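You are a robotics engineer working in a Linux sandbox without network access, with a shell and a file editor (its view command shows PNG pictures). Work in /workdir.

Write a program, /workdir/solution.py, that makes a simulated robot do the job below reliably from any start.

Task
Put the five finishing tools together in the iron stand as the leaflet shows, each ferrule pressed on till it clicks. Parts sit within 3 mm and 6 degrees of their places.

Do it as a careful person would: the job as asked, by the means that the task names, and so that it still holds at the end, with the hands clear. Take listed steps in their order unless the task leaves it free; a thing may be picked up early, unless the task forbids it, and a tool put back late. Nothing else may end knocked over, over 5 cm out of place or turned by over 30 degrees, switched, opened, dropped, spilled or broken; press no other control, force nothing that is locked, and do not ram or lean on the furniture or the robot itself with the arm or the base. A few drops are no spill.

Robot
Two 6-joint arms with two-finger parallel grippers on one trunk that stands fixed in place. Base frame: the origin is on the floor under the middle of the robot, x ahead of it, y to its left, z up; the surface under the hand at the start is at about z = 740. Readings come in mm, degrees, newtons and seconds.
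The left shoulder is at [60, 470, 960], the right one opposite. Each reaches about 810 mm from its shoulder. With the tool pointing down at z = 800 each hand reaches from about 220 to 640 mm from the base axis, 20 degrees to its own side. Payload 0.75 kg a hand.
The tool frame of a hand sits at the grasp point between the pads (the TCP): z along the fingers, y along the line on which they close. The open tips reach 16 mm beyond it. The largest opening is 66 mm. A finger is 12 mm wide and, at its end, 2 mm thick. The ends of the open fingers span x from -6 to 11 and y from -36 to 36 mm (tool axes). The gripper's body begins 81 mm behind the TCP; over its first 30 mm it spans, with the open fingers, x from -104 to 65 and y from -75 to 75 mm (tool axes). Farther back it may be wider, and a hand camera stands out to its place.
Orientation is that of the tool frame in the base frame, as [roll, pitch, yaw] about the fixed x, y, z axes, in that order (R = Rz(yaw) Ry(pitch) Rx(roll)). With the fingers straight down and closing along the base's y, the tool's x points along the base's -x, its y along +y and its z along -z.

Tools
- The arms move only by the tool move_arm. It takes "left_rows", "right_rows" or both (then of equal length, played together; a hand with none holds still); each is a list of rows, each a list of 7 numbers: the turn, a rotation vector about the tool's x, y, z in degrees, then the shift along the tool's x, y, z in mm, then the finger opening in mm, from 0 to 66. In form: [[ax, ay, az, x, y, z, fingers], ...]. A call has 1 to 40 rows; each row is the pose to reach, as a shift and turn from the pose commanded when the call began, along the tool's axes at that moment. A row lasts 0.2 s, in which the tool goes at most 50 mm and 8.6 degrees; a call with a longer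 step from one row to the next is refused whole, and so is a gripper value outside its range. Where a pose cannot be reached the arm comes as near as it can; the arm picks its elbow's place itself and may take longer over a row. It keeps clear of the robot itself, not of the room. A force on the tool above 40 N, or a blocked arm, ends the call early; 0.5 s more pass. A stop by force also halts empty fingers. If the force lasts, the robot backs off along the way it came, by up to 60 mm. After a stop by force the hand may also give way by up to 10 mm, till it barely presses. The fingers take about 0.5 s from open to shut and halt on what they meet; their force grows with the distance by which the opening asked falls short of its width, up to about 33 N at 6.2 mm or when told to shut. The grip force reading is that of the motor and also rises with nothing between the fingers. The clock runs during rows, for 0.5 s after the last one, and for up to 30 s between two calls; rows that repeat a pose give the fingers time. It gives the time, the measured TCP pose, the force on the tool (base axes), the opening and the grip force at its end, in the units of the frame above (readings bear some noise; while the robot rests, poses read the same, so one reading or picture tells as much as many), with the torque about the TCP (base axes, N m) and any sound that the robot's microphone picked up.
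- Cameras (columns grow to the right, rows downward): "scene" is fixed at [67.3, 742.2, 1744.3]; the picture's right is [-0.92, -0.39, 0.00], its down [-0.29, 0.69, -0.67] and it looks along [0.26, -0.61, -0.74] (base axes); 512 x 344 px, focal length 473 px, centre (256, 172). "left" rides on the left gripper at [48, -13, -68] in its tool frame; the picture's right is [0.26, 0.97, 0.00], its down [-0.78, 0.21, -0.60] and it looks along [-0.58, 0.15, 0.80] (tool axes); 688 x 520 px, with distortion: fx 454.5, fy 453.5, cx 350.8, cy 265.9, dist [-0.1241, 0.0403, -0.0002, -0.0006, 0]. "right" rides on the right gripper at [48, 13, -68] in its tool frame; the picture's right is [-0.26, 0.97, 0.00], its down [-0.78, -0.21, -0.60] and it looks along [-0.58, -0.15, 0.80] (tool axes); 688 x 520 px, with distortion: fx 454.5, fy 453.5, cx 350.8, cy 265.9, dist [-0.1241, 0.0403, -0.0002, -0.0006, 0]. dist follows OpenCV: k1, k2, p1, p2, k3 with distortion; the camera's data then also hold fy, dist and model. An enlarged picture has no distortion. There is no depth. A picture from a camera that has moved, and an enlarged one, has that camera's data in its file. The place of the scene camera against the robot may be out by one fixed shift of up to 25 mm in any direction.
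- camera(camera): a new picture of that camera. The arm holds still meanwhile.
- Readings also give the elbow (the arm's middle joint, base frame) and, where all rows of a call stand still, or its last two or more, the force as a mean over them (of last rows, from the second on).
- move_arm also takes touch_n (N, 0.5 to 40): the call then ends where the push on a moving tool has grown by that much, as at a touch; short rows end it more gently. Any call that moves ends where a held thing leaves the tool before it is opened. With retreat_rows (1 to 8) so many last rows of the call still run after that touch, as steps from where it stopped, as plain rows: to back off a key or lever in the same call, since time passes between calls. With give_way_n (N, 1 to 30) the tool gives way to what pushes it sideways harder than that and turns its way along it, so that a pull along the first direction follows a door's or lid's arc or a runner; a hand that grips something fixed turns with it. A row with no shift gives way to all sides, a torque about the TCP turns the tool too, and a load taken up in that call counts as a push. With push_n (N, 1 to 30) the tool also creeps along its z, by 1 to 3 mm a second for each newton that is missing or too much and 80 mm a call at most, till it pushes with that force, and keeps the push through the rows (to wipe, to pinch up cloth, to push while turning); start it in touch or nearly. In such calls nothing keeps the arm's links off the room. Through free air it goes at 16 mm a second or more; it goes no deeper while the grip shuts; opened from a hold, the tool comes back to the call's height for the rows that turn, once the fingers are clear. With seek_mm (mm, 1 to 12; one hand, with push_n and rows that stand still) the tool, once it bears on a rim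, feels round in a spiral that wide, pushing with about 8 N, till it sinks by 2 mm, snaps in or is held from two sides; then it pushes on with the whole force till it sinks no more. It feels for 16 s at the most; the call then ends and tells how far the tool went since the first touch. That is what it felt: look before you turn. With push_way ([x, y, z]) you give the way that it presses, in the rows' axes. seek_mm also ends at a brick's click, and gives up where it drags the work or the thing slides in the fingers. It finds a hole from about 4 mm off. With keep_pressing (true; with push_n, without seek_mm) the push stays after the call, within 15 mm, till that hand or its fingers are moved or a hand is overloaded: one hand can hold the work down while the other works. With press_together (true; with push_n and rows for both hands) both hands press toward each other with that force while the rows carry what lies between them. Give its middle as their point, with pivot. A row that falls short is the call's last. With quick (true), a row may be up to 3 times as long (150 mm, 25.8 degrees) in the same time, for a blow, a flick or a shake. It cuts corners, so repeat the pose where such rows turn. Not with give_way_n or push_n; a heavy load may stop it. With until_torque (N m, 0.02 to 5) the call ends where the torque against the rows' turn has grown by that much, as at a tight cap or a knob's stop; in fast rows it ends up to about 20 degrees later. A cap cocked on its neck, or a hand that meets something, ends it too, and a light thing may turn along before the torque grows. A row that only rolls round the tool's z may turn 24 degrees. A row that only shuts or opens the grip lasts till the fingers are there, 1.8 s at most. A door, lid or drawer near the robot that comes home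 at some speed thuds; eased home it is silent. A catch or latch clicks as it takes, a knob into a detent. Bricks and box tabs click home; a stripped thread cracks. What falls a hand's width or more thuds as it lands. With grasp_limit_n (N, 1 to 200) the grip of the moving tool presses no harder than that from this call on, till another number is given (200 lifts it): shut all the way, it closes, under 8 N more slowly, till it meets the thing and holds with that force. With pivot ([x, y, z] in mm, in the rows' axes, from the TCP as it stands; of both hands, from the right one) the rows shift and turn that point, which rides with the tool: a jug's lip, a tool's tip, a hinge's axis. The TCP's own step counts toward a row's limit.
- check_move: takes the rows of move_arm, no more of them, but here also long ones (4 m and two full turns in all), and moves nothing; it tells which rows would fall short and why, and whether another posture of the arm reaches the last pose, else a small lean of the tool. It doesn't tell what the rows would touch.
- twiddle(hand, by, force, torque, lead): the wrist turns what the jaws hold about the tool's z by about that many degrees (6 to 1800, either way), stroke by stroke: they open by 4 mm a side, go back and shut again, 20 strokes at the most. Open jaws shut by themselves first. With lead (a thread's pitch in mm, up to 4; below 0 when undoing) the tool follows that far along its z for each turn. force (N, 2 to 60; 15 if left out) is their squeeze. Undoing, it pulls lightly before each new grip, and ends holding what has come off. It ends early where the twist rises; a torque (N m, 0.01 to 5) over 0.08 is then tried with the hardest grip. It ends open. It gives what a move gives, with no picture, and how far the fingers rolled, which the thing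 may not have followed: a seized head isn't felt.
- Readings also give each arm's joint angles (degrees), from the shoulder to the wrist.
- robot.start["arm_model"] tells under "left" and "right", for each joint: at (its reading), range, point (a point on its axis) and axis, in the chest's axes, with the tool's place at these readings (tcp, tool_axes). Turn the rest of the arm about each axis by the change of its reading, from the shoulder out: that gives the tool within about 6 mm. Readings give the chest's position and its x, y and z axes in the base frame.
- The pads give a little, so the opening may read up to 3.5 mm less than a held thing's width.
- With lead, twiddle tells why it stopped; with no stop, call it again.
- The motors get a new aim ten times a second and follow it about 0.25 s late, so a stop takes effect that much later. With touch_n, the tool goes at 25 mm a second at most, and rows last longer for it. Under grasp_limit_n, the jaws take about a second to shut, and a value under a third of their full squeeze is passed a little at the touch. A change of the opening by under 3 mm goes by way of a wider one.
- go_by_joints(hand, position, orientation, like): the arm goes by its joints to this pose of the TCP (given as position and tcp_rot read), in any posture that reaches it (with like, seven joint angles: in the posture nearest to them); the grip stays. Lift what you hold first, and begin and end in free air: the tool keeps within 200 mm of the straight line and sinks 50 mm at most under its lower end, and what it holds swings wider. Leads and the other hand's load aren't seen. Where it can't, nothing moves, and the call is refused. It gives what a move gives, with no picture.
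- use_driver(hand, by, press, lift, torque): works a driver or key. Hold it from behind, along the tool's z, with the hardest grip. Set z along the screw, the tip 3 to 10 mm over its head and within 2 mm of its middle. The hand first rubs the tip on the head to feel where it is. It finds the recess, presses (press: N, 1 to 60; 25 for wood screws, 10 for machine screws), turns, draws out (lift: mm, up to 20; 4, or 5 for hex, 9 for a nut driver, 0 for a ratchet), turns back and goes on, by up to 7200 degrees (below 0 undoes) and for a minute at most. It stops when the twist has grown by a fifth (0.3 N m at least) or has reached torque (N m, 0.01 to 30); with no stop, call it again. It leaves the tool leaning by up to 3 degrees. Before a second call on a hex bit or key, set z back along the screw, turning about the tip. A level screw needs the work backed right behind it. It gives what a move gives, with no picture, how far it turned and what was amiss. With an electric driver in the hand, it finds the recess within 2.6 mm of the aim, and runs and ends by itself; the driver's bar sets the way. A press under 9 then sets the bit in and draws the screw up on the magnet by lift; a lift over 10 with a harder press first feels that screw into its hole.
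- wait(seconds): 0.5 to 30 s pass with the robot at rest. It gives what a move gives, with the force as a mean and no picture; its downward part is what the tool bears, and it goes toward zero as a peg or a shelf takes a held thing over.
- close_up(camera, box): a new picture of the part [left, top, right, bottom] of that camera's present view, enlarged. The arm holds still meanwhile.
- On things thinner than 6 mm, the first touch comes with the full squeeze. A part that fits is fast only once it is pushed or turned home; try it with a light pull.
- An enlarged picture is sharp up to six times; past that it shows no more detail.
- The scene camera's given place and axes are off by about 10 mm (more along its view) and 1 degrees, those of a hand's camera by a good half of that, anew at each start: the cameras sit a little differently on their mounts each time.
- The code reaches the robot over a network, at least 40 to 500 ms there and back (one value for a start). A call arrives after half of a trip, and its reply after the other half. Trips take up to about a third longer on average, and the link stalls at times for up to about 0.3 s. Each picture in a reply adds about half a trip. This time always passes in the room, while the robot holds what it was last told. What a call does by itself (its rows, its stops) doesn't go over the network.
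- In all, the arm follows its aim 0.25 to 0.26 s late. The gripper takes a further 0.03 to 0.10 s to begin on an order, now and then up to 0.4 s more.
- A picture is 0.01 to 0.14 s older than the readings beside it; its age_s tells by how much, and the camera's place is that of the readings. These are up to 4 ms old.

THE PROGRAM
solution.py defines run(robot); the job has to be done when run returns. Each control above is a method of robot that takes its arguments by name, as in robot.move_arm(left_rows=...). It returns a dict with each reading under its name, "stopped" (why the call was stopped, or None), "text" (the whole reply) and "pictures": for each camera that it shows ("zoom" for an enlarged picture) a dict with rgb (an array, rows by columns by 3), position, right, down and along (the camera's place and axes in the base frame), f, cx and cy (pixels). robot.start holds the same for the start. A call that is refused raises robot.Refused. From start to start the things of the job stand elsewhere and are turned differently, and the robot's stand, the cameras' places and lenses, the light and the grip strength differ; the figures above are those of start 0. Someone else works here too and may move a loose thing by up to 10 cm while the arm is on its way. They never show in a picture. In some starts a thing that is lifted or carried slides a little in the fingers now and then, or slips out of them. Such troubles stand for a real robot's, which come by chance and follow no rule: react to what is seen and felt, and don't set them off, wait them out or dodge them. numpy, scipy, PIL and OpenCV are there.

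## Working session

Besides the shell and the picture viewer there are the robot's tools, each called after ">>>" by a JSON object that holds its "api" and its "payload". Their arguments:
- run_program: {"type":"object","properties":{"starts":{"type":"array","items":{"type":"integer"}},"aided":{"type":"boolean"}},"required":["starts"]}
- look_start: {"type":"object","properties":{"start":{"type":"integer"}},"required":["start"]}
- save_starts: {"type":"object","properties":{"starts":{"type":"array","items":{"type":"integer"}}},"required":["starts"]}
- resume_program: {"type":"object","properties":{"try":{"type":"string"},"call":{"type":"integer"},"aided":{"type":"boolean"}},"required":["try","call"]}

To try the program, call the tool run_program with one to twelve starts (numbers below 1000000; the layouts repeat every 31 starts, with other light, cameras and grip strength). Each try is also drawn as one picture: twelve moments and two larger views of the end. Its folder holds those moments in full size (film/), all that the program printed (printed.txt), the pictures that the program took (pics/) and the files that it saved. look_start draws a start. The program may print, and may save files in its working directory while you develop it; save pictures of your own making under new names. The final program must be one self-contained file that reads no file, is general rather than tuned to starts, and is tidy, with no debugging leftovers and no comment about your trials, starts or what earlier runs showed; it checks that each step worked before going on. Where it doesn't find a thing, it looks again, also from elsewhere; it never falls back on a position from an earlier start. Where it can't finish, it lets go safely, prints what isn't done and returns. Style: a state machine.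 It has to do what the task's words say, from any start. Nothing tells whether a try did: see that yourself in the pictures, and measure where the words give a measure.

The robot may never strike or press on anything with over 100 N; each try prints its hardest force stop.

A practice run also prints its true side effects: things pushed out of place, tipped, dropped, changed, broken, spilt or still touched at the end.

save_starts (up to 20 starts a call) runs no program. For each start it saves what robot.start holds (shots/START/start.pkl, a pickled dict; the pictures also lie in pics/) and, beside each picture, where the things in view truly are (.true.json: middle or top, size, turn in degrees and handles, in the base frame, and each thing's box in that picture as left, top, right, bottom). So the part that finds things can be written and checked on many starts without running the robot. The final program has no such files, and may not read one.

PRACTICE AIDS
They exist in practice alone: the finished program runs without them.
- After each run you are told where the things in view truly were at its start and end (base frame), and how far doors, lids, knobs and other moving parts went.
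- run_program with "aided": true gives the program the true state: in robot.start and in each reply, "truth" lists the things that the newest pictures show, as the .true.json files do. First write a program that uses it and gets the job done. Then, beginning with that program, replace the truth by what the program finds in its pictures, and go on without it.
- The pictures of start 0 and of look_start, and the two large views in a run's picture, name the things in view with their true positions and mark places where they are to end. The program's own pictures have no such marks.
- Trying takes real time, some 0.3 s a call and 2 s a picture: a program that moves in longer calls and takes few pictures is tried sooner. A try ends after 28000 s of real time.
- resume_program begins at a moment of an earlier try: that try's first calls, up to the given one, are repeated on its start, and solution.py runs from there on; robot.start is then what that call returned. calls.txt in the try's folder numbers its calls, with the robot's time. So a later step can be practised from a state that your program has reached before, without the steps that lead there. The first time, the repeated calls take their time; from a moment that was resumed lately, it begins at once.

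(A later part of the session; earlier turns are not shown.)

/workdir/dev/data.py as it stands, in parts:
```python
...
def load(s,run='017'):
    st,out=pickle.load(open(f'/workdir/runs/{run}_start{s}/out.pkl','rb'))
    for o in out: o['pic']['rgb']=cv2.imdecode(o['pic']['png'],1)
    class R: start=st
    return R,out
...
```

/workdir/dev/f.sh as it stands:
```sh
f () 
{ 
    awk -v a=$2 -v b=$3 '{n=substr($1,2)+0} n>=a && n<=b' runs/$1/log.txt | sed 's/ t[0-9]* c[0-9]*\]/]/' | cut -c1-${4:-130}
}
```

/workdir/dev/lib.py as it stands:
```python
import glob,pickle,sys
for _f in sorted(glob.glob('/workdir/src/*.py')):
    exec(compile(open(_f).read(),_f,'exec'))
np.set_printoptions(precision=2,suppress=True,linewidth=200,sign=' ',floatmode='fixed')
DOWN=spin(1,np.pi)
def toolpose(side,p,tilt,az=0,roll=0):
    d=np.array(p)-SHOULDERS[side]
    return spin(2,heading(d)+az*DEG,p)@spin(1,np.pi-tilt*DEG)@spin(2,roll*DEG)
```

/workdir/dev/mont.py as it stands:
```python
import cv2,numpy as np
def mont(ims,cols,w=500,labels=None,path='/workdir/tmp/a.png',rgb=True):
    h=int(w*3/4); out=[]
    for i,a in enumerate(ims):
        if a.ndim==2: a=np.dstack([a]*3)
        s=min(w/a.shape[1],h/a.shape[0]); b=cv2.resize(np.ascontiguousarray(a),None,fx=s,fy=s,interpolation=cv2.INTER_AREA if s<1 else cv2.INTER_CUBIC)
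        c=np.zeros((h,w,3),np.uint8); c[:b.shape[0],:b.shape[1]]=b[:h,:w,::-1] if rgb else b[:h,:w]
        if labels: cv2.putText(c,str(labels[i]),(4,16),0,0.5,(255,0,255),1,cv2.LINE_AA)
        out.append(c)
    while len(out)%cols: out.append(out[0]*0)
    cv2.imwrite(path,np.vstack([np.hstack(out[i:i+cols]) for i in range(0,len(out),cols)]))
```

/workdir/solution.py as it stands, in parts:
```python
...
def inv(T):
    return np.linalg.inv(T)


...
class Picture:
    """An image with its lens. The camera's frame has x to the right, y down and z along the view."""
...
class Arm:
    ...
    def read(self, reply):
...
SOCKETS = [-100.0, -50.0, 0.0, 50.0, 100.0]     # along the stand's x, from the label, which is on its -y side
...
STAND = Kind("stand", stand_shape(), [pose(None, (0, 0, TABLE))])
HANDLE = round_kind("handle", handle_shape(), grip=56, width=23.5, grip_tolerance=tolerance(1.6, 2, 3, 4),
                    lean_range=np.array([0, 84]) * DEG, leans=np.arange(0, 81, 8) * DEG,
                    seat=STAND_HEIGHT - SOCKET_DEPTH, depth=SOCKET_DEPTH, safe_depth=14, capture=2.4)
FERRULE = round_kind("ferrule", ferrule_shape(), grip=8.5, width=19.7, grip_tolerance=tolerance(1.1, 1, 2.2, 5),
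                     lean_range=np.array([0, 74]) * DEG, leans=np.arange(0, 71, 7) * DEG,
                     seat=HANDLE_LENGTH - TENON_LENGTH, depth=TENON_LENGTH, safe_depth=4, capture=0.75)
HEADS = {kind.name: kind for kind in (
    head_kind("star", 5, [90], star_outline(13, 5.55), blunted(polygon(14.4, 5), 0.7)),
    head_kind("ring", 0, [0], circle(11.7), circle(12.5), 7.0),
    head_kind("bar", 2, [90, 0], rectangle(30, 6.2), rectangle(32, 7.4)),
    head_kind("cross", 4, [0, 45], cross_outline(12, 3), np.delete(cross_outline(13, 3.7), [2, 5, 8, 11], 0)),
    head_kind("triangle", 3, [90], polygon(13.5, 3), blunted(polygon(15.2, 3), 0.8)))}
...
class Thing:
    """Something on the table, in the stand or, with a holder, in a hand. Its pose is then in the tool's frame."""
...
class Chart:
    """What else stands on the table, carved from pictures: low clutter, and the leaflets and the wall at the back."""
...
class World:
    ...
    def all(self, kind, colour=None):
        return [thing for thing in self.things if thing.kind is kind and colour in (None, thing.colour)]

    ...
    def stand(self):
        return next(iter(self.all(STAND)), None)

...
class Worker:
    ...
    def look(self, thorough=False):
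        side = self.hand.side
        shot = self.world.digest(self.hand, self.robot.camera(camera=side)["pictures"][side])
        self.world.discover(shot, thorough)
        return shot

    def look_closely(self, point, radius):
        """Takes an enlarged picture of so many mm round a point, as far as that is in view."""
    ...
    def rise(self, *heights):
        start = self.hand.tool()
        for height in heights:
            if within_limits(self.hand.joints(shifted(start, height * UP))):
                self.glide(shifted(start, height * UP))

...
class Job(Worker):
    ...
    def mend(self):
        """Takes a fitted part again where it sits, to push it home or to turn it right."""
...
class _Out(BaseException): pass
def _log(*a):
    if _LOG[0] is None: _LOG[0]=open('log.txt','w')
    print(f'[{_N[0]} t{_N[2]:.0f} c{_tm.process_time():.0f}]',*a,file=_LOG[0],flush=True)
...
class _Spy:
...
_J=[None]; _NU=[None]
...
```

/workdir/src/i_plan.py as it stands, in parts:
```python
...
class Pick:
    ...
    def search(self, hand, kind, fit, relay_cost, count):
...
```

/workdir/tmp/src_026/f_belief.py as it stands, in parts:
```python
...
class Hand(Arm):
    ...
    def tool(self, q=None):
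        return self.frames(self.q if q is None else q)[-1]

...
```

```bash
cd /workdir; cat build.py; cat src/h_find.py
```

```text
# python build.py [dev]: concatenates src/*.py into solution.py; dev adds the logger
import glob,sys
text='\n\n'.join(open(f).read() for f in sorted(glob.glob('/workdir/src/*.py')))
if 'dev' in sys.argv: text+='\n\n'+open('/workdir/dev/devlog.py').read()
open('/workdir/solution.py','w').write(text)
# ---------------------------------------------------------------------------------------------------------------------
# Finding things that are not known yet
# ---------------------------------------------------------------------------------------------------------------------

COLOURS = [colour for colour, _ in TOOLS]
MAP_CORNER, MAP_SIZE = np.array([60.0, -480.0]), (780, 1100)      # 1 mm cells, rows along x
LEVELS = np.array([9, 14, 19, 24, 29, 35, 55, 77, 87, 91, 101, 119, 132, 200])
PLATFORM = 175                                                      # the robot's own platform reaches to this x
BACK = 570                                                          # up to this x no leaflet stands
WORK_AREA = np.array([[175, -400], [800, 540]])


def opened(mask, rows, columns=None):
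    return cv2.morphologyEx(mask.view(np.uint8), cv2.MORPH_OPEN, np.ones((rows, columns or rows))).view(bool)


def closed(mask, size):
    return cv2.morphologyEx(mask.view(np.uint8), cv2.MORPH_CLOSE, np.ones((size, size))).view(bool)


def signed_distance(mask):
    outside, inside = (cv2.distanceTransform(side.astype(np.uint8), cv2.DIST_L2, 5) for side in (~mask, mask))
    return np.minimum(outside, 500) - np.clip(inside - 1, 0, 500)


def in_work_area(points):
    return ((points[..., :2] > WORK_AREA[0]) & (points[..., :2] < WORK_AREA[1])).all(-1)


def explained(shot, grow):
    """The mask of the fingers and of all known things."""
    return np.any([shot.silhouette(thing, grow) for thing in [shot.fingers, *shot.things] if shot.may_show(thing)], 0)


def rings(shot, height, radii, mask, least):
    """The centres of level rings of some radii at a height, the clearest first."""
    corners = shot.on_level(shot.picture.size * np.array([[0, 0], [0, 1], [1, 0], [1, 1]]), height)[:, :2]
    low, high = np.maximum(corners.min(0), WORK_AREA[0]), np.minimum(corners.max(0), WORK_AREA[1])
    if (high - low).min() < 30:
        return []
    x, y = np.meshgrid(*map(np.arange, low, high))
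    points = np.dstack([x, y, x * 0 + TABLE + height])
    pixels = shot.pixels(points)
    valid = shot.in_view(points) & (sample(mask.view(np.uint8), pixels) > 0)
    field = edge_field(sample(shot.picture.halved(0).tone, pixels)) * valid[..., None]
    offsets = np.stack(np.meshgrid(*[np.arange(-15.0, 16)] * 2), -1).reshape(-1, 2)
    band = sum(np.exp(-(norm(offsets) - radius) ** 2 / 1.2) for radius in radii)
    kernel = (doubled(unit(offsets)) * (band / band.sum())[:, None]).reshape(31, 31, 2)
    score = sum(cv2.filter2D(field[..., k].astype(np.float32), -1, kernel[..., k]) for k in (0, 1))
    peaks = (score > least) & (score == cv2.dilate(score, np.ones((13, 13))))
    return points[peaks][np.argsort(-score[peaks])[:8]]


def blobs(shot, mask, least, most):
    """The patches of a mask whose area lies between two values (square mm), each as its pixels."""
    count, labels, stats, _ = cv2.connectedComponentsWithStats(closed(mask, 5).view(np.uint8))
    for k in np.flatnonzero(stats[1:, cv2.CC_STAT_AREA] > least) + 1:
        pixels = np.argwhere(labels == k)[:, ::-1]
        middle = shot.on_level(pixels.mean(0), 10)
        if least < len(pixels) / shot.scale(middle) ** 2 < most and in_work_area(middle):
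            yield pixels


def best_fit(fits):
    return max(filter(None, fits), key=lambda fit: fit.agreement, default=None)


def try_poses(shot, kind, poses, give, count=2):
    """The best fit of a kind from a few of many rough poses; give is how far off they may be, in mm."""
    scored = [(shot.roughly(kind.shape, T), k) for k, T in enumerate(poses)] if len(poses) > count else None
    chosen = [poses[k] for _, k in sorted(scored, reverse=True)[:count]] if scored else poses
    things = [Thing(kind, T) for T in chosen]
    return best_fit(shot.fit(thing, relative_doubt(shot.hand, thing) + thing.freedom * give ** 2 + spread(0.1, 0.1),
                             pinned=True) for thing in things)


def find_stand(shot):
    holes = rings(shot, STAND_HEIGHT - 1, [12.4], ~explained(shot, 2), 0.4)
    pairs = [(a, b) for a, b in itertools.combinations(holes, 2) if abs(norm(b - a) - 50) < 5]
    poses = [pose(rz(heading(b - a)), (*a[:2], TABLE)) @ pose(None, (-x, 0, 0))
             for a, b in pairs[:3] for x in SOCKETS[:-1]]
    fit = try_poses(shot, STAND, poses, 3, 3)
    if fit and fit.agreement > 0.6 and fit.shown > 0.55 and fit.shares["dark"] > 0.6:
        beyond = apply(fit.pose, [(x, y, STAND_HEIGHT) for x in (-150, 150) for y in (-15, 0, 15)])
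        ends = [end[shot.in_view(end) & ~shot.hidden(end, [shot.fingers])] for end in (beyond[:3], beyond[3:])]
        rims = apply(fit.pose, [(x, 0, STAND_HEIGHT) for x in (-120, 120)])
        if any(len(end) > 1 and shot.shares(shot.pixels(end))["dark"] == 0 and shot.in_view(rim)
               and shot.shares(shot.pixels(rim[None]))["dark"] for end, rim in zip(ends, rims)):
            yield fit


def lacquers(fit):
    return {colour: fit.shares[colour] * (0.5 if colour == "white" else 1) for colour in COLOURS}


def find_standing_handles(shot):
    wood = cv2.dilate((shot.painted("wood") & ~explained(shot, 2)).view(np.uint8), np.ones((7, 7))).view(bool)
    for top in rings(shot, HANDLE_LENGTH, [7.5, 3.4], wood, 0.3) if wood.any() else ():
        fit = try_poses(shot, HANDLE, [pose(None, (*top[:2], TABLE))], 1.5)
        if fit and fit.agreement > 0.58 and fit.whole > 0.5 and max(lacquers(fit).values()) > 0.13:
            yield fit


def steel(fit):
    return sum(fit.shares[name] for name in ("white", "table", "dark", "other")) > 0.85 and fit.shares["white"] > 0.12


def on_bare_table(shot, fit, share):
    """Whether the table shows round so much of a fit."""
    around = apply(fit.pose, fit.kind.shape.middle) + level(circle(fit.kind.shape.radius + 4), 0)
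    around = around[shot.in_view(around) & ~shot.hidden(around, shot.poses)]
    return shot.shares(shot.pixels(around))["table"] > share


def find_standing_ferrules(shot):
    for top in rings(shot, 13.5, [9.85, 7.7], ~explained(shot, 2), 0.27):
        fit = try_poses(shot, FERRULE, [pose(None, (*top[:2], TABLE))], 1.5)
        if fit and fit.agreement > 0.55 and fit.whole > 0.7 and steel(fit) and on_bare_table(shot, fit, 0.4):
            yield fit


def placed(shot, pixels, rests, shape, step):
    """Each of some rests, turned every so many degrees and set where a patch of the picture shows."""
    turned = [spin(2, turn) @ rest for rest in rests for turn in np.arange(0, 360, step) * DEG]
    spots = [shot.on_level((pixels.min(0) + pixels.max(0) + 2 * pixels.mean(0)) / 4, apply(T, shape.middle)[2] - TABLE)
             for T in turned]
    return [shifted(T, (*spot[:2], 0)) for T, spot in zip(turned, spots)]


def find_heads(shot, kinds, leaning):
    masks = shot.painted("yellow", "wood"), shot.painted("yellow"), shot.brass
    for pixels in (patch for mask in masks for patch in blobs(shot, mask & ~explained(shot, 2), 170, 1700)):
        around = cv2.convexHull(pixels)[:, 0] * 1.3 - 0.3 * pixels.mean(0)
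        if shot.shares(around)["table"] < 0.2 or shot.shares(pixels)["yellow"] < 0.15:
            continue
        fits = [try_poses(shot, kind, placed(shot, pixels, kind.rests, kind.shape, 15), 3, 1 + (kind.fold == 0))
                for kind in kinds]
        if leaning and max((fit.agreement for fit in fits if fit), default=0) < 0.6:
            for kind in leaning:
                rolls = np.arange(0, 360 / kind.fold, 30) * DEG if kind.fold else [0]
                tilts = np.arange(30, 131, 20) * DEG
                rests = [resting(kind.shape, ry(tilt) @ rz(roll)) for tilt in tilts for roll in rolls]
                fits.append(try_poses(shot, kind, placed(shot, pixels, rests, kind.shape, 20), 6, 4))
        fit = best_fit(fits)
        if fit and fit.agreement > 0.55 and fit.whole > 0.7 and fit.shares["yellow"] + fit.shares["wood"] > 0.5:
            if shot.misfit(fit.kind.shape, fit.pose) < 0.14:
                yield fit


def find_lying_handles(shot, colours):
    for colour in colours:
        for pixels in blobs(shot, shot.painted(colour, "wood") & ~explained(shot, 2), 700, 3500):
            fit = try_poses(shot, HANDLE, placed(shot, pixels, HANDLE.rests[1:], HANDLE.shape, 8), 3)
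            if fit and fit.agreement > 0.6 and fit.whole > 0.6 and fit.shares[colour] > 0.4:
                yield fit


def find_lying_ferrules(shot):
    for pixels in blobs(shot, shot.painted("white", "dark", "other") & ~explained(shot, 2), 50, 700):
        fit = try_poses(shot, FERRULE, placed(shot, pixels, FERRULE.rests[1:], FERRULE.shape, 20)[:9], 3, 3)
        if fit and fit.agreement > 0.55 and fit.whole > 0.7 and steel(fit) and on_bare_table(shot, fit, 0.5):
            yield fit


def base_line(paper, x, y):
    """How far ahead the leaflets' common base line is at each y: the line that most of their front lies on."""
    front, along = x[paper.argmax(0)][paper.any(0)], y[paper.any(0)]
    support, start, slope = max((np.exp(-((front - start - slope * along) / 4) ** 2).sum(), start, slope)
                                for slope in np.arange(-0.3, 0.31, 0.005) for start in range(530, 760, 2))
    return start + slope * y - 4 if support > 70 else y * 0 + BACK


class Chart:
    """What else stands on the table, carved from pictures: low clutter, and the leaflets and the wall at the back."""

    def __init__(self, shots=()):
        self.clutter = np.full(MAP_SIZE, 101, np.uint8)
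        paper = np.broadcast_to(np.arange(MAP_SIZE[0])[:, None] + MAP_CORNER[0] > BACK, MAP_SIZE)
        if shots:
            self.clutter, paper = self.carve(shots)
        self.clutter[:int(PLATFORM - MAP_CORNER[0])] = 101
        self.wall = signed_distance(paper)
        self.bulky = opened(self.clutter > 0, 19)
        self.blocks = []
        tall = opened((self.clutter > 20) & ~paper, 25).view(np.uint8)
        for outline in cv2.findContours(tall, cv2.RETR_EXTERNAL, cv2.CHAIN_APPROX_SIMPLE)[0]:
            middle, sizes, turn = cv2.minAreaRect(outline)
            if 0.8 * np.prod(sizes) < cv2.contourArea(outline) < 15000:
                corners = cv2.boxPoints((middle, np.subtract(sizes, 5), turn))[:, ::-1] + MAP_CORNER
                shape = Shape().solid(level(corners, TABLE), level(corners, TABLE + 25))
                self.blocks.append(Thing(Kind("block", shape), np.eye(4)))

    def clear(self, thing):
        """Small clutter where a known thing lies is that thing itself, or its shadow."""
        near = np.zeros(MAP_SIZE, np.uint8)
        cv2.circle(near, np.rint(thing.middle[:2] - MAP_CORNER).astype(int)[::-1], 30, 1, -1)
        self.clutter[near.view(bool) & ~self.bulky] = 0

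    @staticmethod
    def carve(shots):
        views = []
        for shot in shots:
            shot.hand.q, q = shot.q, shot.hand.q
            shot.settle()
            table = opened(shot.painted("table"), 3)
            marks = np.where(table, 1, np.where(shot.painted("white"), 6, 2)) * ~explained(shot, 4)
            views.append((shot, marks.astype(np.uint8)))
            shot.hand.q = q

        def marks_at(points):
            result = np.zeros(len(points), np.uint8)
            for shot, marks in views:
                some = np.flatnonzero(shot.in_view(points))
                result[some] |= sample(marks, shot.pixels(points[some]), cv2.INTER_NEAREST)
            return result

        cells = np.stack(np.mgrid[0.5:MAP_SIZE[0]:2, 0.5:MAP_SIZE[1]:2], -1) + MAP_CORNER
        ground = marks_at(level(cells.reshape(-1, 2), TABLE + 2)).reshape(cells.shape[:2])
        solid = opened(ground % 4 == 2, 3)
        heights = np.zeros(solid.shape, np.uint8)
        for top in LEVELS[LEVELS < 30]:
            heights[solid] = top
            solid[solid] = marks_at(level(cells[solid], TABLE + top)) % 2 == 0
        paper = Chart.leaflets(ground, cells[:, 0, 0], cells[0, :, 1])
        return [layer.repeat(2, 0).repeat(2, 1) for layer in (heights, paper)]

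    @staticmethod
    def leaflets(ground, x, y):
        """The cells under the leaflets and the wall: all behind the base line where no table is to be seen."""
        white = opened(closed(ground == 6, 3), 5, 21) & (np.cumsum(ground % 2, 0) > 20) & (x[:, None] > 520)
        line = base_line(white, x, y)
        table = closed(opened(ground % 2 == 1, 3), 31)
        before = (x[:, None] > line - 200) & (x[:, None] < line)
        elsewhere = ((ground > 0) & before).sum(0) > 4 * (table & before).sum(0) + 20       # past the table's end
        paper = opened((x[:, None] > line + 100 * elsewhere) & (white | ~table), 5, 11)
        return np.logical_or.accumulate(paper, 0)


# ---------------------------------------------------------------------------------------------------------------------
# The world: all that the pictures have told
# ---------------------------------------------------------------------------------------------------------------------

class World:
    def __init__(self, robot):
        self.belief = Belief()
        self.hands = [Hand(robot, side, self.belief) for side in SHOULDERS]
        self.things = []
        self.label_evidence = 0.0
        self.chart = Chart()

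    def all(self, kind, colour=None):
        return [thing for thing in self.things if thing.kind is kind and colour in (None, thing.colour)]

    @property
    def stand(self):
        return next(iter(self.all(STAND)), None)

    @property
    def stand_known(self):
        return self.stand is not None and self.label_evidence > 1.5

    def forget(self, thing):
        self.things.remove(thing)
        self.belief.remove(thing)
        self.label_evidence *= thing.kind is not STAND

    def put(self, thing, T, give, holder=None, fitted=False):
        """Notes that a thing has been taken up, set down or fitted, at a pose that may be off by so much freedom."""
        thing.holder, thing.fitted = holder, fitted
        thing.local = inv(holder.tool()) @ T if holder else T
        thing.misses, thing.failed_grips = 0, []
        self.belief.reset(thing, thing.freedom * give ** 2)

    def draw_chart(self, shots):
        self.chart = Chart(shots)
        for thing in self.things:
            self.chart.clear(thing)

    def anchor(self):
        """From now on the stand counts as the fixed point, and all else is in doubt against it."""
        self.belief.update(lambda: (np.zeros(6), self.stand.rows(self.belief)), np.linalg.inv(spread(0.02, 0.01)))

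    def digest(self, hand, data):
        """Brings the belief up to date with a picture."""
        shot = Shot(hand, data, self.things, self.chart.blocks)
        hand.note_view()
        shot.settle()
        if hand.finger_views < 3 and not hand.load:
            hand.finger_views += bool(self.track(shot, shot.fingers))
        order = sorted(self.things, key=lambda thing: (thing.misses, thing.hits < 2, -thing.kind.shape.radius))
        shot.fits = {thing: self.track(shot, thing) for thing in order if shot.may_show(thing)}
        for thing in order:
            if thing.misses >= min(thing.hits, 2) and thing.loose:
                self.forget(thing)
        shot.settle()
        if shot.fits.get(self.stand):
            self.read_label(shot)
        return shot

    def track(self, shot, thing):
        """Finds a known thing in a picture where it was, or else near it if it fits clearly better there."""
        doubt = 2 * relative_doubt(shot.hand, thing) + spread(0.15, 0.15)
        fit = shot.fit(thing, doubt + slack_of(thing) * 0.3 ** 2, 2)
        if not fit or not fit.telling:
            return None
        for give in () if thing is shot.fingers else (3.5, 7) if thing.holder else (3.5,):
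            wider = None if fit.good else shot.fit(thing, doubt + slack_of(thing) * give ** 2, 2)
            if wider and wider.good and wider.agreement > fit.agreement + 0.1:
                fit = wider
        if fit.good or thing.holder and fit.agreement > 0.4:
            self.absorb(shot, thing, fit)
            return fit
        covered = thing.loose and thing.hits > 1 and fit.shares["table"] < 0.3
        thing.misses += fit.whole > 0.6 and fit.count > 50 and fit.agreement < 0.42 and not covered
        return None

    def absorb(self, shot, thing, fit):
        """Updates the belief by a fit. What is too surprising is put down to the thing having given."""
        gives = [0, 0.2, 0.5, 1.2, 3, 7] if thing in self.things else [0]
        surprises = [fit.surprise(shot.hand, thing, slack_of(thing) * give ** 2) for give in gives]
        k = next(k for k, surprise in enumerate(surprises) if surprise < max(18, surprises[-1] + 10))
        if gives[k]:
            self.belief.loosen(thing, thing.freedom * gives[k] ** 2)
        self.belief.update(fit.observer(shot.hand, thing), fit.information / max(surprises[k] / 12, 1))
        thing.hits, thing.misses = thing.hits + 1, 0
        if thing.kind is HANDLE:
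            thing.likeness = {colour: thing.likeness.get(colour, 0) + share for colour, share in lacquers(fit).items()}
            thing.colour = max(thing.likeness, key=thing.likeness.get)
        shot.settle()

    def read_label(self, shot):
        """Turns the stand's frame so that the label is where it belongs."""
        stand = self.stand
        for sign, T in ((1, stand.pose), (-1, stand.pose @ spin(2, np.pi))):
            points = apply(T, LABEL)
            facing = -unit(shot.eye - points.mean(0)) @ T[:3, 1]
            points = points[shot.in_view(points) & ~shot.hidden(points, shot.screens(stand, T))]
            if facing * shot.scale(T[:3, 3]) > 0.35 and len(points) > 15:
                light = sample(shot.picture.tone, shot.pixels(points)).mean(-1)
                beside = apply(T, LABEL + [44, 0, 0])
                beside = beside[shot.in_view(beside) & ~shot.hidden(beside, shot.screens(stand, T))]
                if len(beside) > 10:
                    contrast = np.median(light) - np.median(sample(shot.picture.tone, shot.pixels(beside)).mean(-1))
                    self.label_evidence += sign * np.clip(contrast / 25 - 1, -1, 1)
        if self.label_evidence < 0:
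            stand.local, self.label_evidence = stand.local @ spin(2, np.pi), -self.label_evidence

    def identify(self, shot, head):
        """Weighs which motif a head bears and takes the likeliest. What looks like none of them is no head."""
        T, fits = head.pose, {}
        if shot.hidden(apply(T, level(circle(10, 12), 48)), shot.screens(head, T)).mean() > 0.3:
            return
        for kind in HEADS.values():
            rolls = [T @ spin(2, roll) for roll in np.arange(0, 360 / (kind.fold or 360), 12) * DEG]
            options = sorted(rolls, key=lambda option: -shot.roughly(kind.shape, option))[:2]
            if head.loose:
                rests = [spin(2, heading(T[:3, 2])) @ rest for rest in kind.rests if abs(rest[2, 2] - T[2, 2]) < 0.3]
                options = options[:2 - len(rests)] + [
                    shifted(rest, (apply(T, 30 * UP) - apply(rest, 30 * UP)) * [1, 1, 0]) for rest in rests]
            doubt = relative_doubt(shot.hand, head) + spread(1.2, 4)
            fits[kind] = best_fit(shot.fit(Thing(kind, option), doubt, instead=head) for option in options)
        if not all(fit and fit.shown > 0.45 for fit in fits.values()):
            return
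        if max(fit.agreement for fit in fits.values()) < 0.45:
            if not head.close_looks and head.loose:
                self.forget(head)
            return
        for kind, fit in fits.items():
            likeness = fit.agreement - 2 * shot.misfit(kind.shape, fit.pose, instead=head)
            head.likeness[kind] = head.likeness.get(kind, 0) + likeness * min(shot.scale(head.middle), 6)
        claims = {other.kind: other.lead for other in self.things if other.close_looks and other is not head}
        best = max(head.likeness, key=lambda kind: head.likeness[kind] - min(claims.get(kind, 0) / 3, 1.5))
        head.close_looks += 1
        if best is not head.kind:
            head.kind, head.local = best, head.local @ inv(T) @ fits[best].expected
            self.belief.loosen(head, spread(1.2, 4))
            self.absorb(shot, head, fits[best])

    def discover(self, shot, thorough=False):
        """Adds what a picture shows beyond the known things."""
        colours = [colour for colour in COLOURS if not self.all(HANDLE, colour)]
        heads = [kind for kind in HEADS.values() if not self.all(kind)]
        finders = [find_stand(shot) if not self.stand else (), find_standing_handles(shot),
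                   find_lying_handles(shot, colours) if thorough else (),
                   find_heads(shot, HEADS.values(), heads if thorough else []), find_standing_ferrules(shot),
                   find_lying_ferrules(shot) if thorough and len(self.all(FERRULE)) < 5 else ()]
        for fit in itertools.chain(*finders):
            thing = Thing(fit.kind, fit.expected)
            if all(norm(other.middle - thing.middle) > 9 for other in self.things):
                self.things.append(thing)
                self.belief.add(thing, thing.freedom * 5 ** 2 + spread((60, 60, 0), (0, 0, 10)))
                self.absorb(shot, thing, fit)
                self.chart.clear(thing)
```

```bash
cd /workdir; cat > dev/resume.py <<'E'
# ---- resume harness: tmp/RESUME.py defines RUN, SNAP and go(job) ----
def _load(run,n,spy):
    KINDS={'stand':STAND,'handle':HANDLE,'ferrule':FERRULE,**HEADS}; d=f'/workdir/runs/{run}'
    z=np.load(d+'/chart.npz'); old=Chart.carve; Chart.carve=staticmethod(lambda _:(z['clutter'],z['wall']<=0)); chart=Chart([1]); Chart.carve=staticmethod(old)
    class U(_pk.Unpickler):
        def persistent_load(s,p):
            return KINDS[p[1]] if p[0]=='kind' else globals()[p[1]] if p[0]=='class' else chart if p[0]=='chart' else spy if p[0]=='robot' else None
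    w,h,data=U(open(f'{d}/snap/{n}.pkl','rb')).load()
    for k in range(1,n+1):
        _,h2,d2=U(open(f'{d}/snap/{k}.pkl','rb')).load()
        hh=[x for x in w.hands if x.side==h2.side][0]
        if hh.lens is None and 'dist' in d2 and np.any(d2['dist']): hh.lens=Picture({**d2,'rgb':cv2.imdecode(d2['png'],1)})
        if all(x.lens for x in w.hands): break
    for t in w.things:
        for k,v in vars(Thing(STAND,np.eye(4))).items(): vars(t).setdefault(k,v)
    return w,h
def run(robot):
    exec(open('/workdir/tmp/RESUME.py').read(),globals())
    spy=_Spy(robot); w,h=_load(RUN,SNAP,spy)
    oldw=World; globals()['World']=lambda r:w
    job=Job(spy); globals()['World']=oldw; job.hand=h; _J[0]=job; job.shots=[]
    job.survey=job.choose
    for t in w.things:
        if t.fitted:
            k=int(np.abs(np.array(SOCKETS)-(inv(w.stand.pose)@t.pose)[0,3]).argmin()); job.fitted[(t.kind,k)]=t
    try: go(job)
    except _Out: _log('CAPPED')
    except Exception: _log('CRASH',_tb.format_exc())
    _log('END',f'real {(_now()-_T0[0])/60:.0f} min')
E
cat > tmp/RESUME.py <<'E'
RUN,SNAP='027_start61',88
def go(job):
    job.slot=(FERRULE,3)
    job.look()
    def seat():
        part=job.part
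        handle=job.fitted[(HANDLE,3)]
        job.look(); job.look_closely(part.middle,36)
        job.rise(5,10)
        job.look(); job.look_closely(part.middle,36)
        raise _Out()
    job.seat=seat
    job.mend()()
E
python build.py dev; cat dev/resume.py >> solution.py
```

```text
(no output)
```

>>> {"api": "resume_program", "payload": {"try": "027_start61", "call": 391}}

```text
start 61: the program ran to its end; ended at 660 s after 18 calls; force stops 0; side effects: ferrule is still touched; picture: runs/028_start61/film.png
truly, at the start (base frame, mm): iron tool stand middle [491.0, 78.0, 757.0], turned -93.0 degrees; red handle middle [570.0, 175.0, 785.0], turned 96.0 degrees; star head middle [510.0, -223.0, 749.0], turned 133.0 degrees; yellow handle middle [331.0, 165.0, 785.0], turned 91.0 degrees; ring head middle [467.0, -74.0, 748.0], turned -14.0 degrees; green handle middle [247.0, 167.0, 785.0], turned 57.0 degrees; bar head middle [406.0, 177.0, 746.0], turned 145.0 degrees; blue handle middle [316.0, 364.0, 785.0], turned -10.0 degrees; cross head middle [284.0, 49.0, 748.0], turned -170.0 degrees; white handle middle [305.0, 122.0, 785.0], turned 160.0 degrees; triangle head middle [376.0, 62.0, 750.0], turned 35.0 degrees; ferrule middle [576.0, -59.0, 747.0], turned 127.0 degrees; ferrule middle [362.0, -33.0, 747.0], turned 6.0 degrees; ferrule middle [393.0, 334.0, 747.0], turned -159.0 degrees; ferrule middle [399.0, -44.0, 747.0], turned 88.0 degrees; ferrule middle [560.0, -6.0, 747.0], turned 144.0 degrees
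truly, at the end (base frame, mm): iron tool stand middle [491.0, 78.0, 757.0], turned -93.0 degrees; red handle middle [453.0, 182.0, 752.0], turned 6.0 degrees; star head middle [510.0, -223.0, 749.0], turned 133.0 degrees; yellow handle middle [494.0, 128.0, 795.0], turned 152.0 degrees; ring head middle [467.0, -74.0, 748.0], turned -14.0 degrees; green handle middle [491.0, 79.0, 795.0], turned 30.0 degrees; bar head middle [406.0, 176.0, 747.0], turned 145.0 degrees; blue handle middle [487.0, 28.0, 805.0], turned 76.0 degrees; cross head middle [284.0, 49.0, 748.0], turned -170.0 degrees; white handle middle [485.0, -21.0, 795.0], turned 139.0 degrees; triangle head middle [376.0, 62.0, 750.0], turned 35.0 degrees; ferrule middle [487.0, 28.0, 842.0], turned 131.0 degrees; ferrule middle [393.0, 334.0, 747.0], turned -159.0 degrees; ferrule middle [495.0, 123.0, 841.0], turned 30.0 degrees; ferrule middle [491.0, 79.0, 833.0], turned 104.0 degrees; head block middle [500.0, -121.0, 754.0], turned -90.0 degrees
```

```bash
cd /workdir; grep -n "yell^:[0-9.]*/[1-9]" runs/027_start116/log.txt | cut -c1-220; tail -32 runs/027_start116/log.txt | cut -c1-200
```

```text
494:[647 t1340 c251]  pic155 zoom r stan:0.56/0.1 yell^:0.73/5.0 star^:0.72/0.1
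[646 t1340 c250]  pic154 wide r stan:0.64/0.1 star^:0.73/0.4 ring^:0.71/0.1
[647 t1340 c251]  pic155 zoom r stan:0.56/0.1 yell^:0.73/5.0 star^:0.72/0.1
[647 t1340 c251]   fault the red tool's star None [-1.1 -0.1  0.7] tilt 0.5 yaw -0.0
[649 t1346 c252]  pic156 wide r stan:0.64/0.6 bar^:0.55/1.2 star^:0.72/0.1 ring^:0.64/0.2 ferr^:0.79/0.0 ferr^:0.76/0.2
[650 t1346 c253]  pic157 zoom r stan:0.65/0.2 red^:0.66/0.1 bar^:0.68/0.3 star^:0.69/0.1 ring^:0.59/0.1 ferr^:0.96/0.0 ferr^:0.82/0.0
[650 t1346 c253]   fault the yellow tool's ring None [-0.5  0.2  0.4] tilt 0.4
[652 t1352 c254]  pic158 wide r stan:0.71/0.1 bar^:0.57/0.2 star^:0.64/0.1 cros^:0.62/0.1 ring^:0.73/0.0 ferr^:0.91/0.0 ferr^:0.76/0.0 ferr^:0.69/0.8
[653 t1352 c255]  pic159 zoom r stan:0.50/0.0 bar^:0.58/0.4 cros^:0.82/0.1 ring^:0.67/0.1 ferr^:0.89/0.1 ferr^:0.94/0.9 ferr^:0.96/0.1
[653 t1352 c255]   fault the green tool's bar None [-0.2 -0.1  0.9] tilt 0.1 yaw -2.7
[655 t1357 c257]  pic160 wide r stan:0.69/0.1 tria^:0.67/0.1 bar^:0.65/0.1 star^:0.57/0.1 cros^:0.65/0.1 ring^:0.63/0.0 ferr^:0.83/0.0 ferr^:0.89/0.0 ferr^:0.75/0.5 ferr^:0.84/0.1
[656 t1357 c257]  pic161 zoom r stan:0.54/0.0 gree^:0.63/0.6 bar^:0.66/0.1 cros^:0.73/0.1 ferr^:0.64/1.3 ferr^:0.89/0.0
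[656 t1357 c257]   fault the blue tool's cross None [-0.2 -0.9  0.5] tilt 0.4 yaw -1.0
[658 t1363 c258]  pic162 wide r stan:0.72/0.1 tria^:0.62/0.1 bar^:0.61/0.2 cros^:0.66/0.0 ring^:0.60/0.0 ferr^:0.83/0.0 ferr^:0.88/0.2 ferr^:0.87/0.1
[659 t1363 c259]  pic163 zoom r stan:0.66/0.1 blue^:0.73/1.3 tria^:0.61/2.4 ferr^:0.97/0.1 ferr^:0.93/0.0
[659 t1363 c259]   fault the white tool's triangle None [-1.4  1.2  0.7] tilt 2.2 yaw -2.8
[659 t1363 c259] FINISH 
[660 t1370 c259]   fault the red tool's handle None [-0.3  0.4 -0.3] tilt 0.3
[660 t1370 c259]   fault the yellow tool's handle out [-4.2  2.9 -0.9] tilt 1.2
[660 t1370 c259]   fault the green tool's handle None [-0.3  0.4 -0.5] tilt 1.0
[660 t1370 c259]   fault the blue tool's handle None [ 0.9 -0.3  0.4] tilt 0.6
[660 t1370 c259]   fault the white tool's handle None [-0.0  0.1  0.7] tilt 0.3
[660 t1370 c259]   fault the red tool's ferrule None [-0.6  0.4 -0.1] tilt 0.2
[660 t1370 c259]   fault the yellow tool's ferrule None [-0.1  0.1 -0.1] tilt 0.0
[660 t1370 c259]   fault the green tool's ferrule None [-0.1 -0.1  0.2] tilt 0.7
[660 t1370 c259]   fault the blue tool's ferrule None [-0.4 -0.3  0.1] tilt 0.2
[660 t1370 c259]   fault the white tool's ferrule None [-0.2 -0.5  0.2] tilt 0.2
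[660 t1370 c259]   fault the red tool's star None [-0.6 -0.1  0.5] tilt 0.5 yaw -0.3
[660 t1370 c259]   fault the yellow tool's ring None [-0.5  0.2  0.4] tilt 0.5
[660 t1370 c259]   fault the green tool's bar None [-0.2 -0.0  0.7] tilt 0.2 yaw -2.7
[660 t1370 c259]   fault the blue tool's cross None [-0.3 -0.8  0.5] tilt 0.4 yaw -1.1
[660 t1370 c259]   fault the white tool's triangle None [-1.4  1.2  0.7] tilt 2.2 yaw -2.8
[660 t1370 c259] END real 36 min, rss 264 MB
```

```bash
cd /workdir; OMP_NUM_THREADS=1 python - <<'E'
import re,glob
for f in sorted(glob.glob('runs/027_start*/log.txt')):
    g=None;cur=None
    for line in open(f):
        m=re.search(r'turn cost (\S+) lean (\d+)(f?) cant',line)
        if m: g=(int(m[2]),m[3])
        m=re.search(r'\] FIT .* tool.s (\w+)',line)
        if m and cur is None: cur=[m[1],g,0,f,line[:60]]
        if '  dip ' in line and cur: cur[2]+=1
        if ('] SEAT' in line or 'MISHAP' in line) and cur:
            if cur[2]>2: print(cur)
            cur=None
E
. dev/f.sh; f 027_start95 548 645 150
```

```text
['handle', (21, ''), 4, 'runs/027_start24/log.txt', "[129 t303 c86] FIT the green tool's handle\n"]
['handle', (48, 'f'), 3, 'runs/027_start28/log.txt', "[197 t333 c108] FIT the blue tool's handle\n"]
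['handle', (21, ''), 3, 'runs/027_start29/log.txt', "[161 t288 c94] FIT the green tool's handle\n"]
['ferrule', (25, 'f'), 10, 'runs/027_start29/log.txt', "[393 t675 c181] FIT the green tool's ferrule\n"]
['ferrule', (45, 'f'), 5, 'runs/027_start29/log.txt', "[530 t821 c199] FIT the blue tool's ferrule\n"]
['handle', (8, 'f'), 6, 'runs/027_start97/log.txt', "[270 t497 c161] FIT the blue tool's handle\n"]
[550]  pic120 wide l stan:0.95/0.0 cros:0.85/1.7
[551]  pic121 zoom l 
[551] MISHAP grip the part is not to be seen
[551] RECOVER 
[555]  pic122 wide l stan:0.62/0.0 cros:0.76/0.9 bar:0.59/0.4
[555] CHOOSE 
[555] PICK bar[321.2 -91.1 746.0] right cost 5.3 w13 lean 71 cant 0 slot
[558]  pic123 wide r bar:0.82/0.4 cros:0.82/1.1
[559]  pic124 zoom r bar:0.74/0.1
[559]   ident bar [321.1 -91.2 746.1] 5 | 6.6 5.5 18.7 1.8 7.8
[561]  pic125 wide r bar:0.62/0.4
[563]   steer 0.5 1 [ 0.1 -0.5  0.0  0.0  0.3 -0.2]
[565]   width 11.5
[567] WEIGH_UP 
[568]  pic126 zoom r bar*:0.56/5.5
[568]   ident bar [319.5 -89.3 783.9] 5 | 6.6 5.5 18.7 1.8 7.8
[568]   turn cost 4.9 lean 75 cant -0 pinch at [-0.2 -2.5 27.2]
[568] FIT the green tool's bar
[570]  pic127 wide r bar*:0.64/0.5 ring^:0.61/0.2
[574]  pic128 zoom r blue^:0.80/0.4 gree^:0.87/0.1 bar*:0.66/0.4 ring^:0.74/0.7 ferr^:0.68/0.3 ferr^:0.71/0.2
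[575]   steer 0.8 1 [ 0.5  0.7  1.0  0.7  0.8 -0.3]
[576]   dip [-0.6 -1.0 -3.0]
[576] SEAT depth 3.0
[577]   press 5.0 went 4.7 [ -0.8  -0.0 -12.3  -0.2  -0.6  -0.5] F [ 3.3  5.2 -2.6]
[578]   press 5.0 went 2.9 [ 0.1  0.5 -9.4 -0.7 -0.8 -0.4] F [2.9 4.4 2.2]
[579]   press 5.0 went 1.7 [ 0.3 -0.4 -7.8 -1.1 -0.7 -0.7] F [0.8 2.1 1.8]
[580]   press 5.0 went 1.8 [ 0.3  0.4 -5.9 -1.1 -0.3 -0.9] F [2.4 5.4 2.4]
[581]   press 5.0 went 2.6 [-0.2 -0.2 -3.3 -1.2  0.2 -1.2] F [-1.9 -2.0  3.1]
[582]   press 5.0 went 2.3 [-0.3 -0.1 -1.0 -1.6  0.3 -1.1] F [0.0 0.3 2.6]
[583]   press 3.5 went 1.1 [ 0.2 -0.9  0.1 -1.3  0.2 -1.5] F [ 6.8 14.1 -2.5]
[584]   press 2.5 went 0.1 [ 0.5  0.9  0.2 -0.9  0.1 -1.3] F [ 0.9  0.0 -1.3]
[585] RELEASE depth 20.1
[590] CHECK 
[591]  pic129 wide r blue^:0.80/0.5 whit^:0.94/0.3 bar^:0.68/2.9 star^:0.75/0.1 ring^:0.68/0.9 ferr^:0.79/0.0 ferr^:0.78/0.4 ferr^:0.70/0.3 ferr^:0.86
[592]  pic130 zoom r blue^:0.95/0.2 bar^:0.67/0.5 ring^:0.70/0.6 ferr^:0.80/0.0 ferr^:0.84/0.4 ferr^:0.69/0.2
[592]   fault the green tool's bar turned [0.4 3.7 0.4] tilt 0.1 yaw -3.3
[592] MEND the green tool's bar
[594]  pic131 wide r stan:0.82/0.0 blue^:0.73/0.1 whit^:0.63/0.1 gree^:0.65/0.0 bar^:0.68/1.6 star^:0.64/0.1 ring^:0.69/1.4 ferr^:0.63/0.0 ferr^:0.71/
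[596]  pic132 wide r stan:0.79/0.1 whit^:0.63/0.1 gree^:0.65/0.1 bar^:0.66/0.5 ring^:0.73/0.2 ferr^:0.67/0.3 ferr^:0.65/0.0 ferr^:0.85/0.1 ferr^:0.92/
[599]   steer 0.9 1 [ 0.4  1.0  0.3 -0.4 -0.8 -0.8]
[601]   width 11.4
[602]  pic133 zoom r bar*:0.57/1.8 ring^:0.63/0.4 ferr^:0.80/0.1 ferr^:0.91/0.1
[608]   steer 1.3 6 [-0.5 -0.3 -1.6  2.6  0.4  1.3]
[608] SEAT depth 16.9
[609]   press 5.0 went 2.8 [-0.8 -1.5 -0.4  1.9 -0.6  1.1] F [-5.6 -9.0  2.5]
[610]   press 2.9 went -0.1 [-0.6 -1.7 -0.5  1.9 -0.8  1.0] F [0.9 2.6 0.0]
[611] RELEASE depth 18.9
[616] CHECK 
[617]  pic134 wide r stan:0.78/0.0 whit^:0.66/0.1 gree^:0.80/0.1 bar^:0.63/0.7 star^:0.63/0.1 ring^:0.69/0.1 ferr^:0.64/0.1 ferr^:0.73/0.0 ferr^:0.88/
[618]  pic135 zoom r stan:0.70/0.0 blue^:0.84/0.4 gree^:0.70/0.2 bar^:0.61/0.4 ring^:0.73/0.1 ferr^:0.85/0.0 ferr^:0.89/0.1 ferr^:0.93/0.0
[618]   fault the green tool's bar turned [-0.5  0.6 -0.2] tilt 0.2 yaw -9.9
[618] MEND the green tool's bar
[621]  pic136 wide l stan:0.74/0.0 red^:0.83/0.3 gree^:0.78/0.1 bar^:0.70/0.2 ring^:0.73/0.1 ferr^:0.79/0.2 ferr^:0.85/0.1 ferr^:0.90/0.1 ferr^:0.96/0
[624]  pic137 wide l stan:0.82/1.0 red^:0.85/0.3 gree^:0.67/0.1 bar^:0.69/0.2 ring^:0.74/0.1 ferr^:0.74/0.0 ferr^:0.82/0.0 ferr^:0.91/0.0 ferr^:0.96/0
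[628]   steer 0.6 2 [ 0.6  0.1  0.5  0.6 -0.9  0.3]
[630]   width 11.6
[631]  pic138 zoom l bar*:0.50/1.1 ring^:0.60/0.1 ferr^:0.90/0.0
[637]   steer 1.5 6 [-0.2  0.7 -1.2  2.9  0.5  1.3]
[637] SEAT depth 17.3
[638]   press 5.0 went 1.9 [-1.3  0.3 -0.7  2.6  0.9  1.2] F [-9.4 15.0  5.1]
[639]   press 3.2 went -0.1 [-0.0  0.7 -0.8  2.4  0.1  1.2] F [-7.2 11.9  1.8]
[640] RELEASE depth 18.9
[645] CHECK 
```

```bash
cd /workdir; . dev/f.sh; f 027_start95 645 800 130 | grep "fault.*bar"; OMP_NUM_THREADS=1 python dev/snap.py 027_start95 124 126 128 130 133 135
```

```text
[647]   fault the green tool's bar None [-0.3  0.7 -0.1] tilt 0.2 yaw 1.2
[763]   fault the green tool's bar None [ 1.1  0.4 -0.0] tilt 0.2 yaw 0.9
[770]   fault the green tool's bar None [ 0.1  0.2 -0.0] tilt 0.0 yaw 1.7
```

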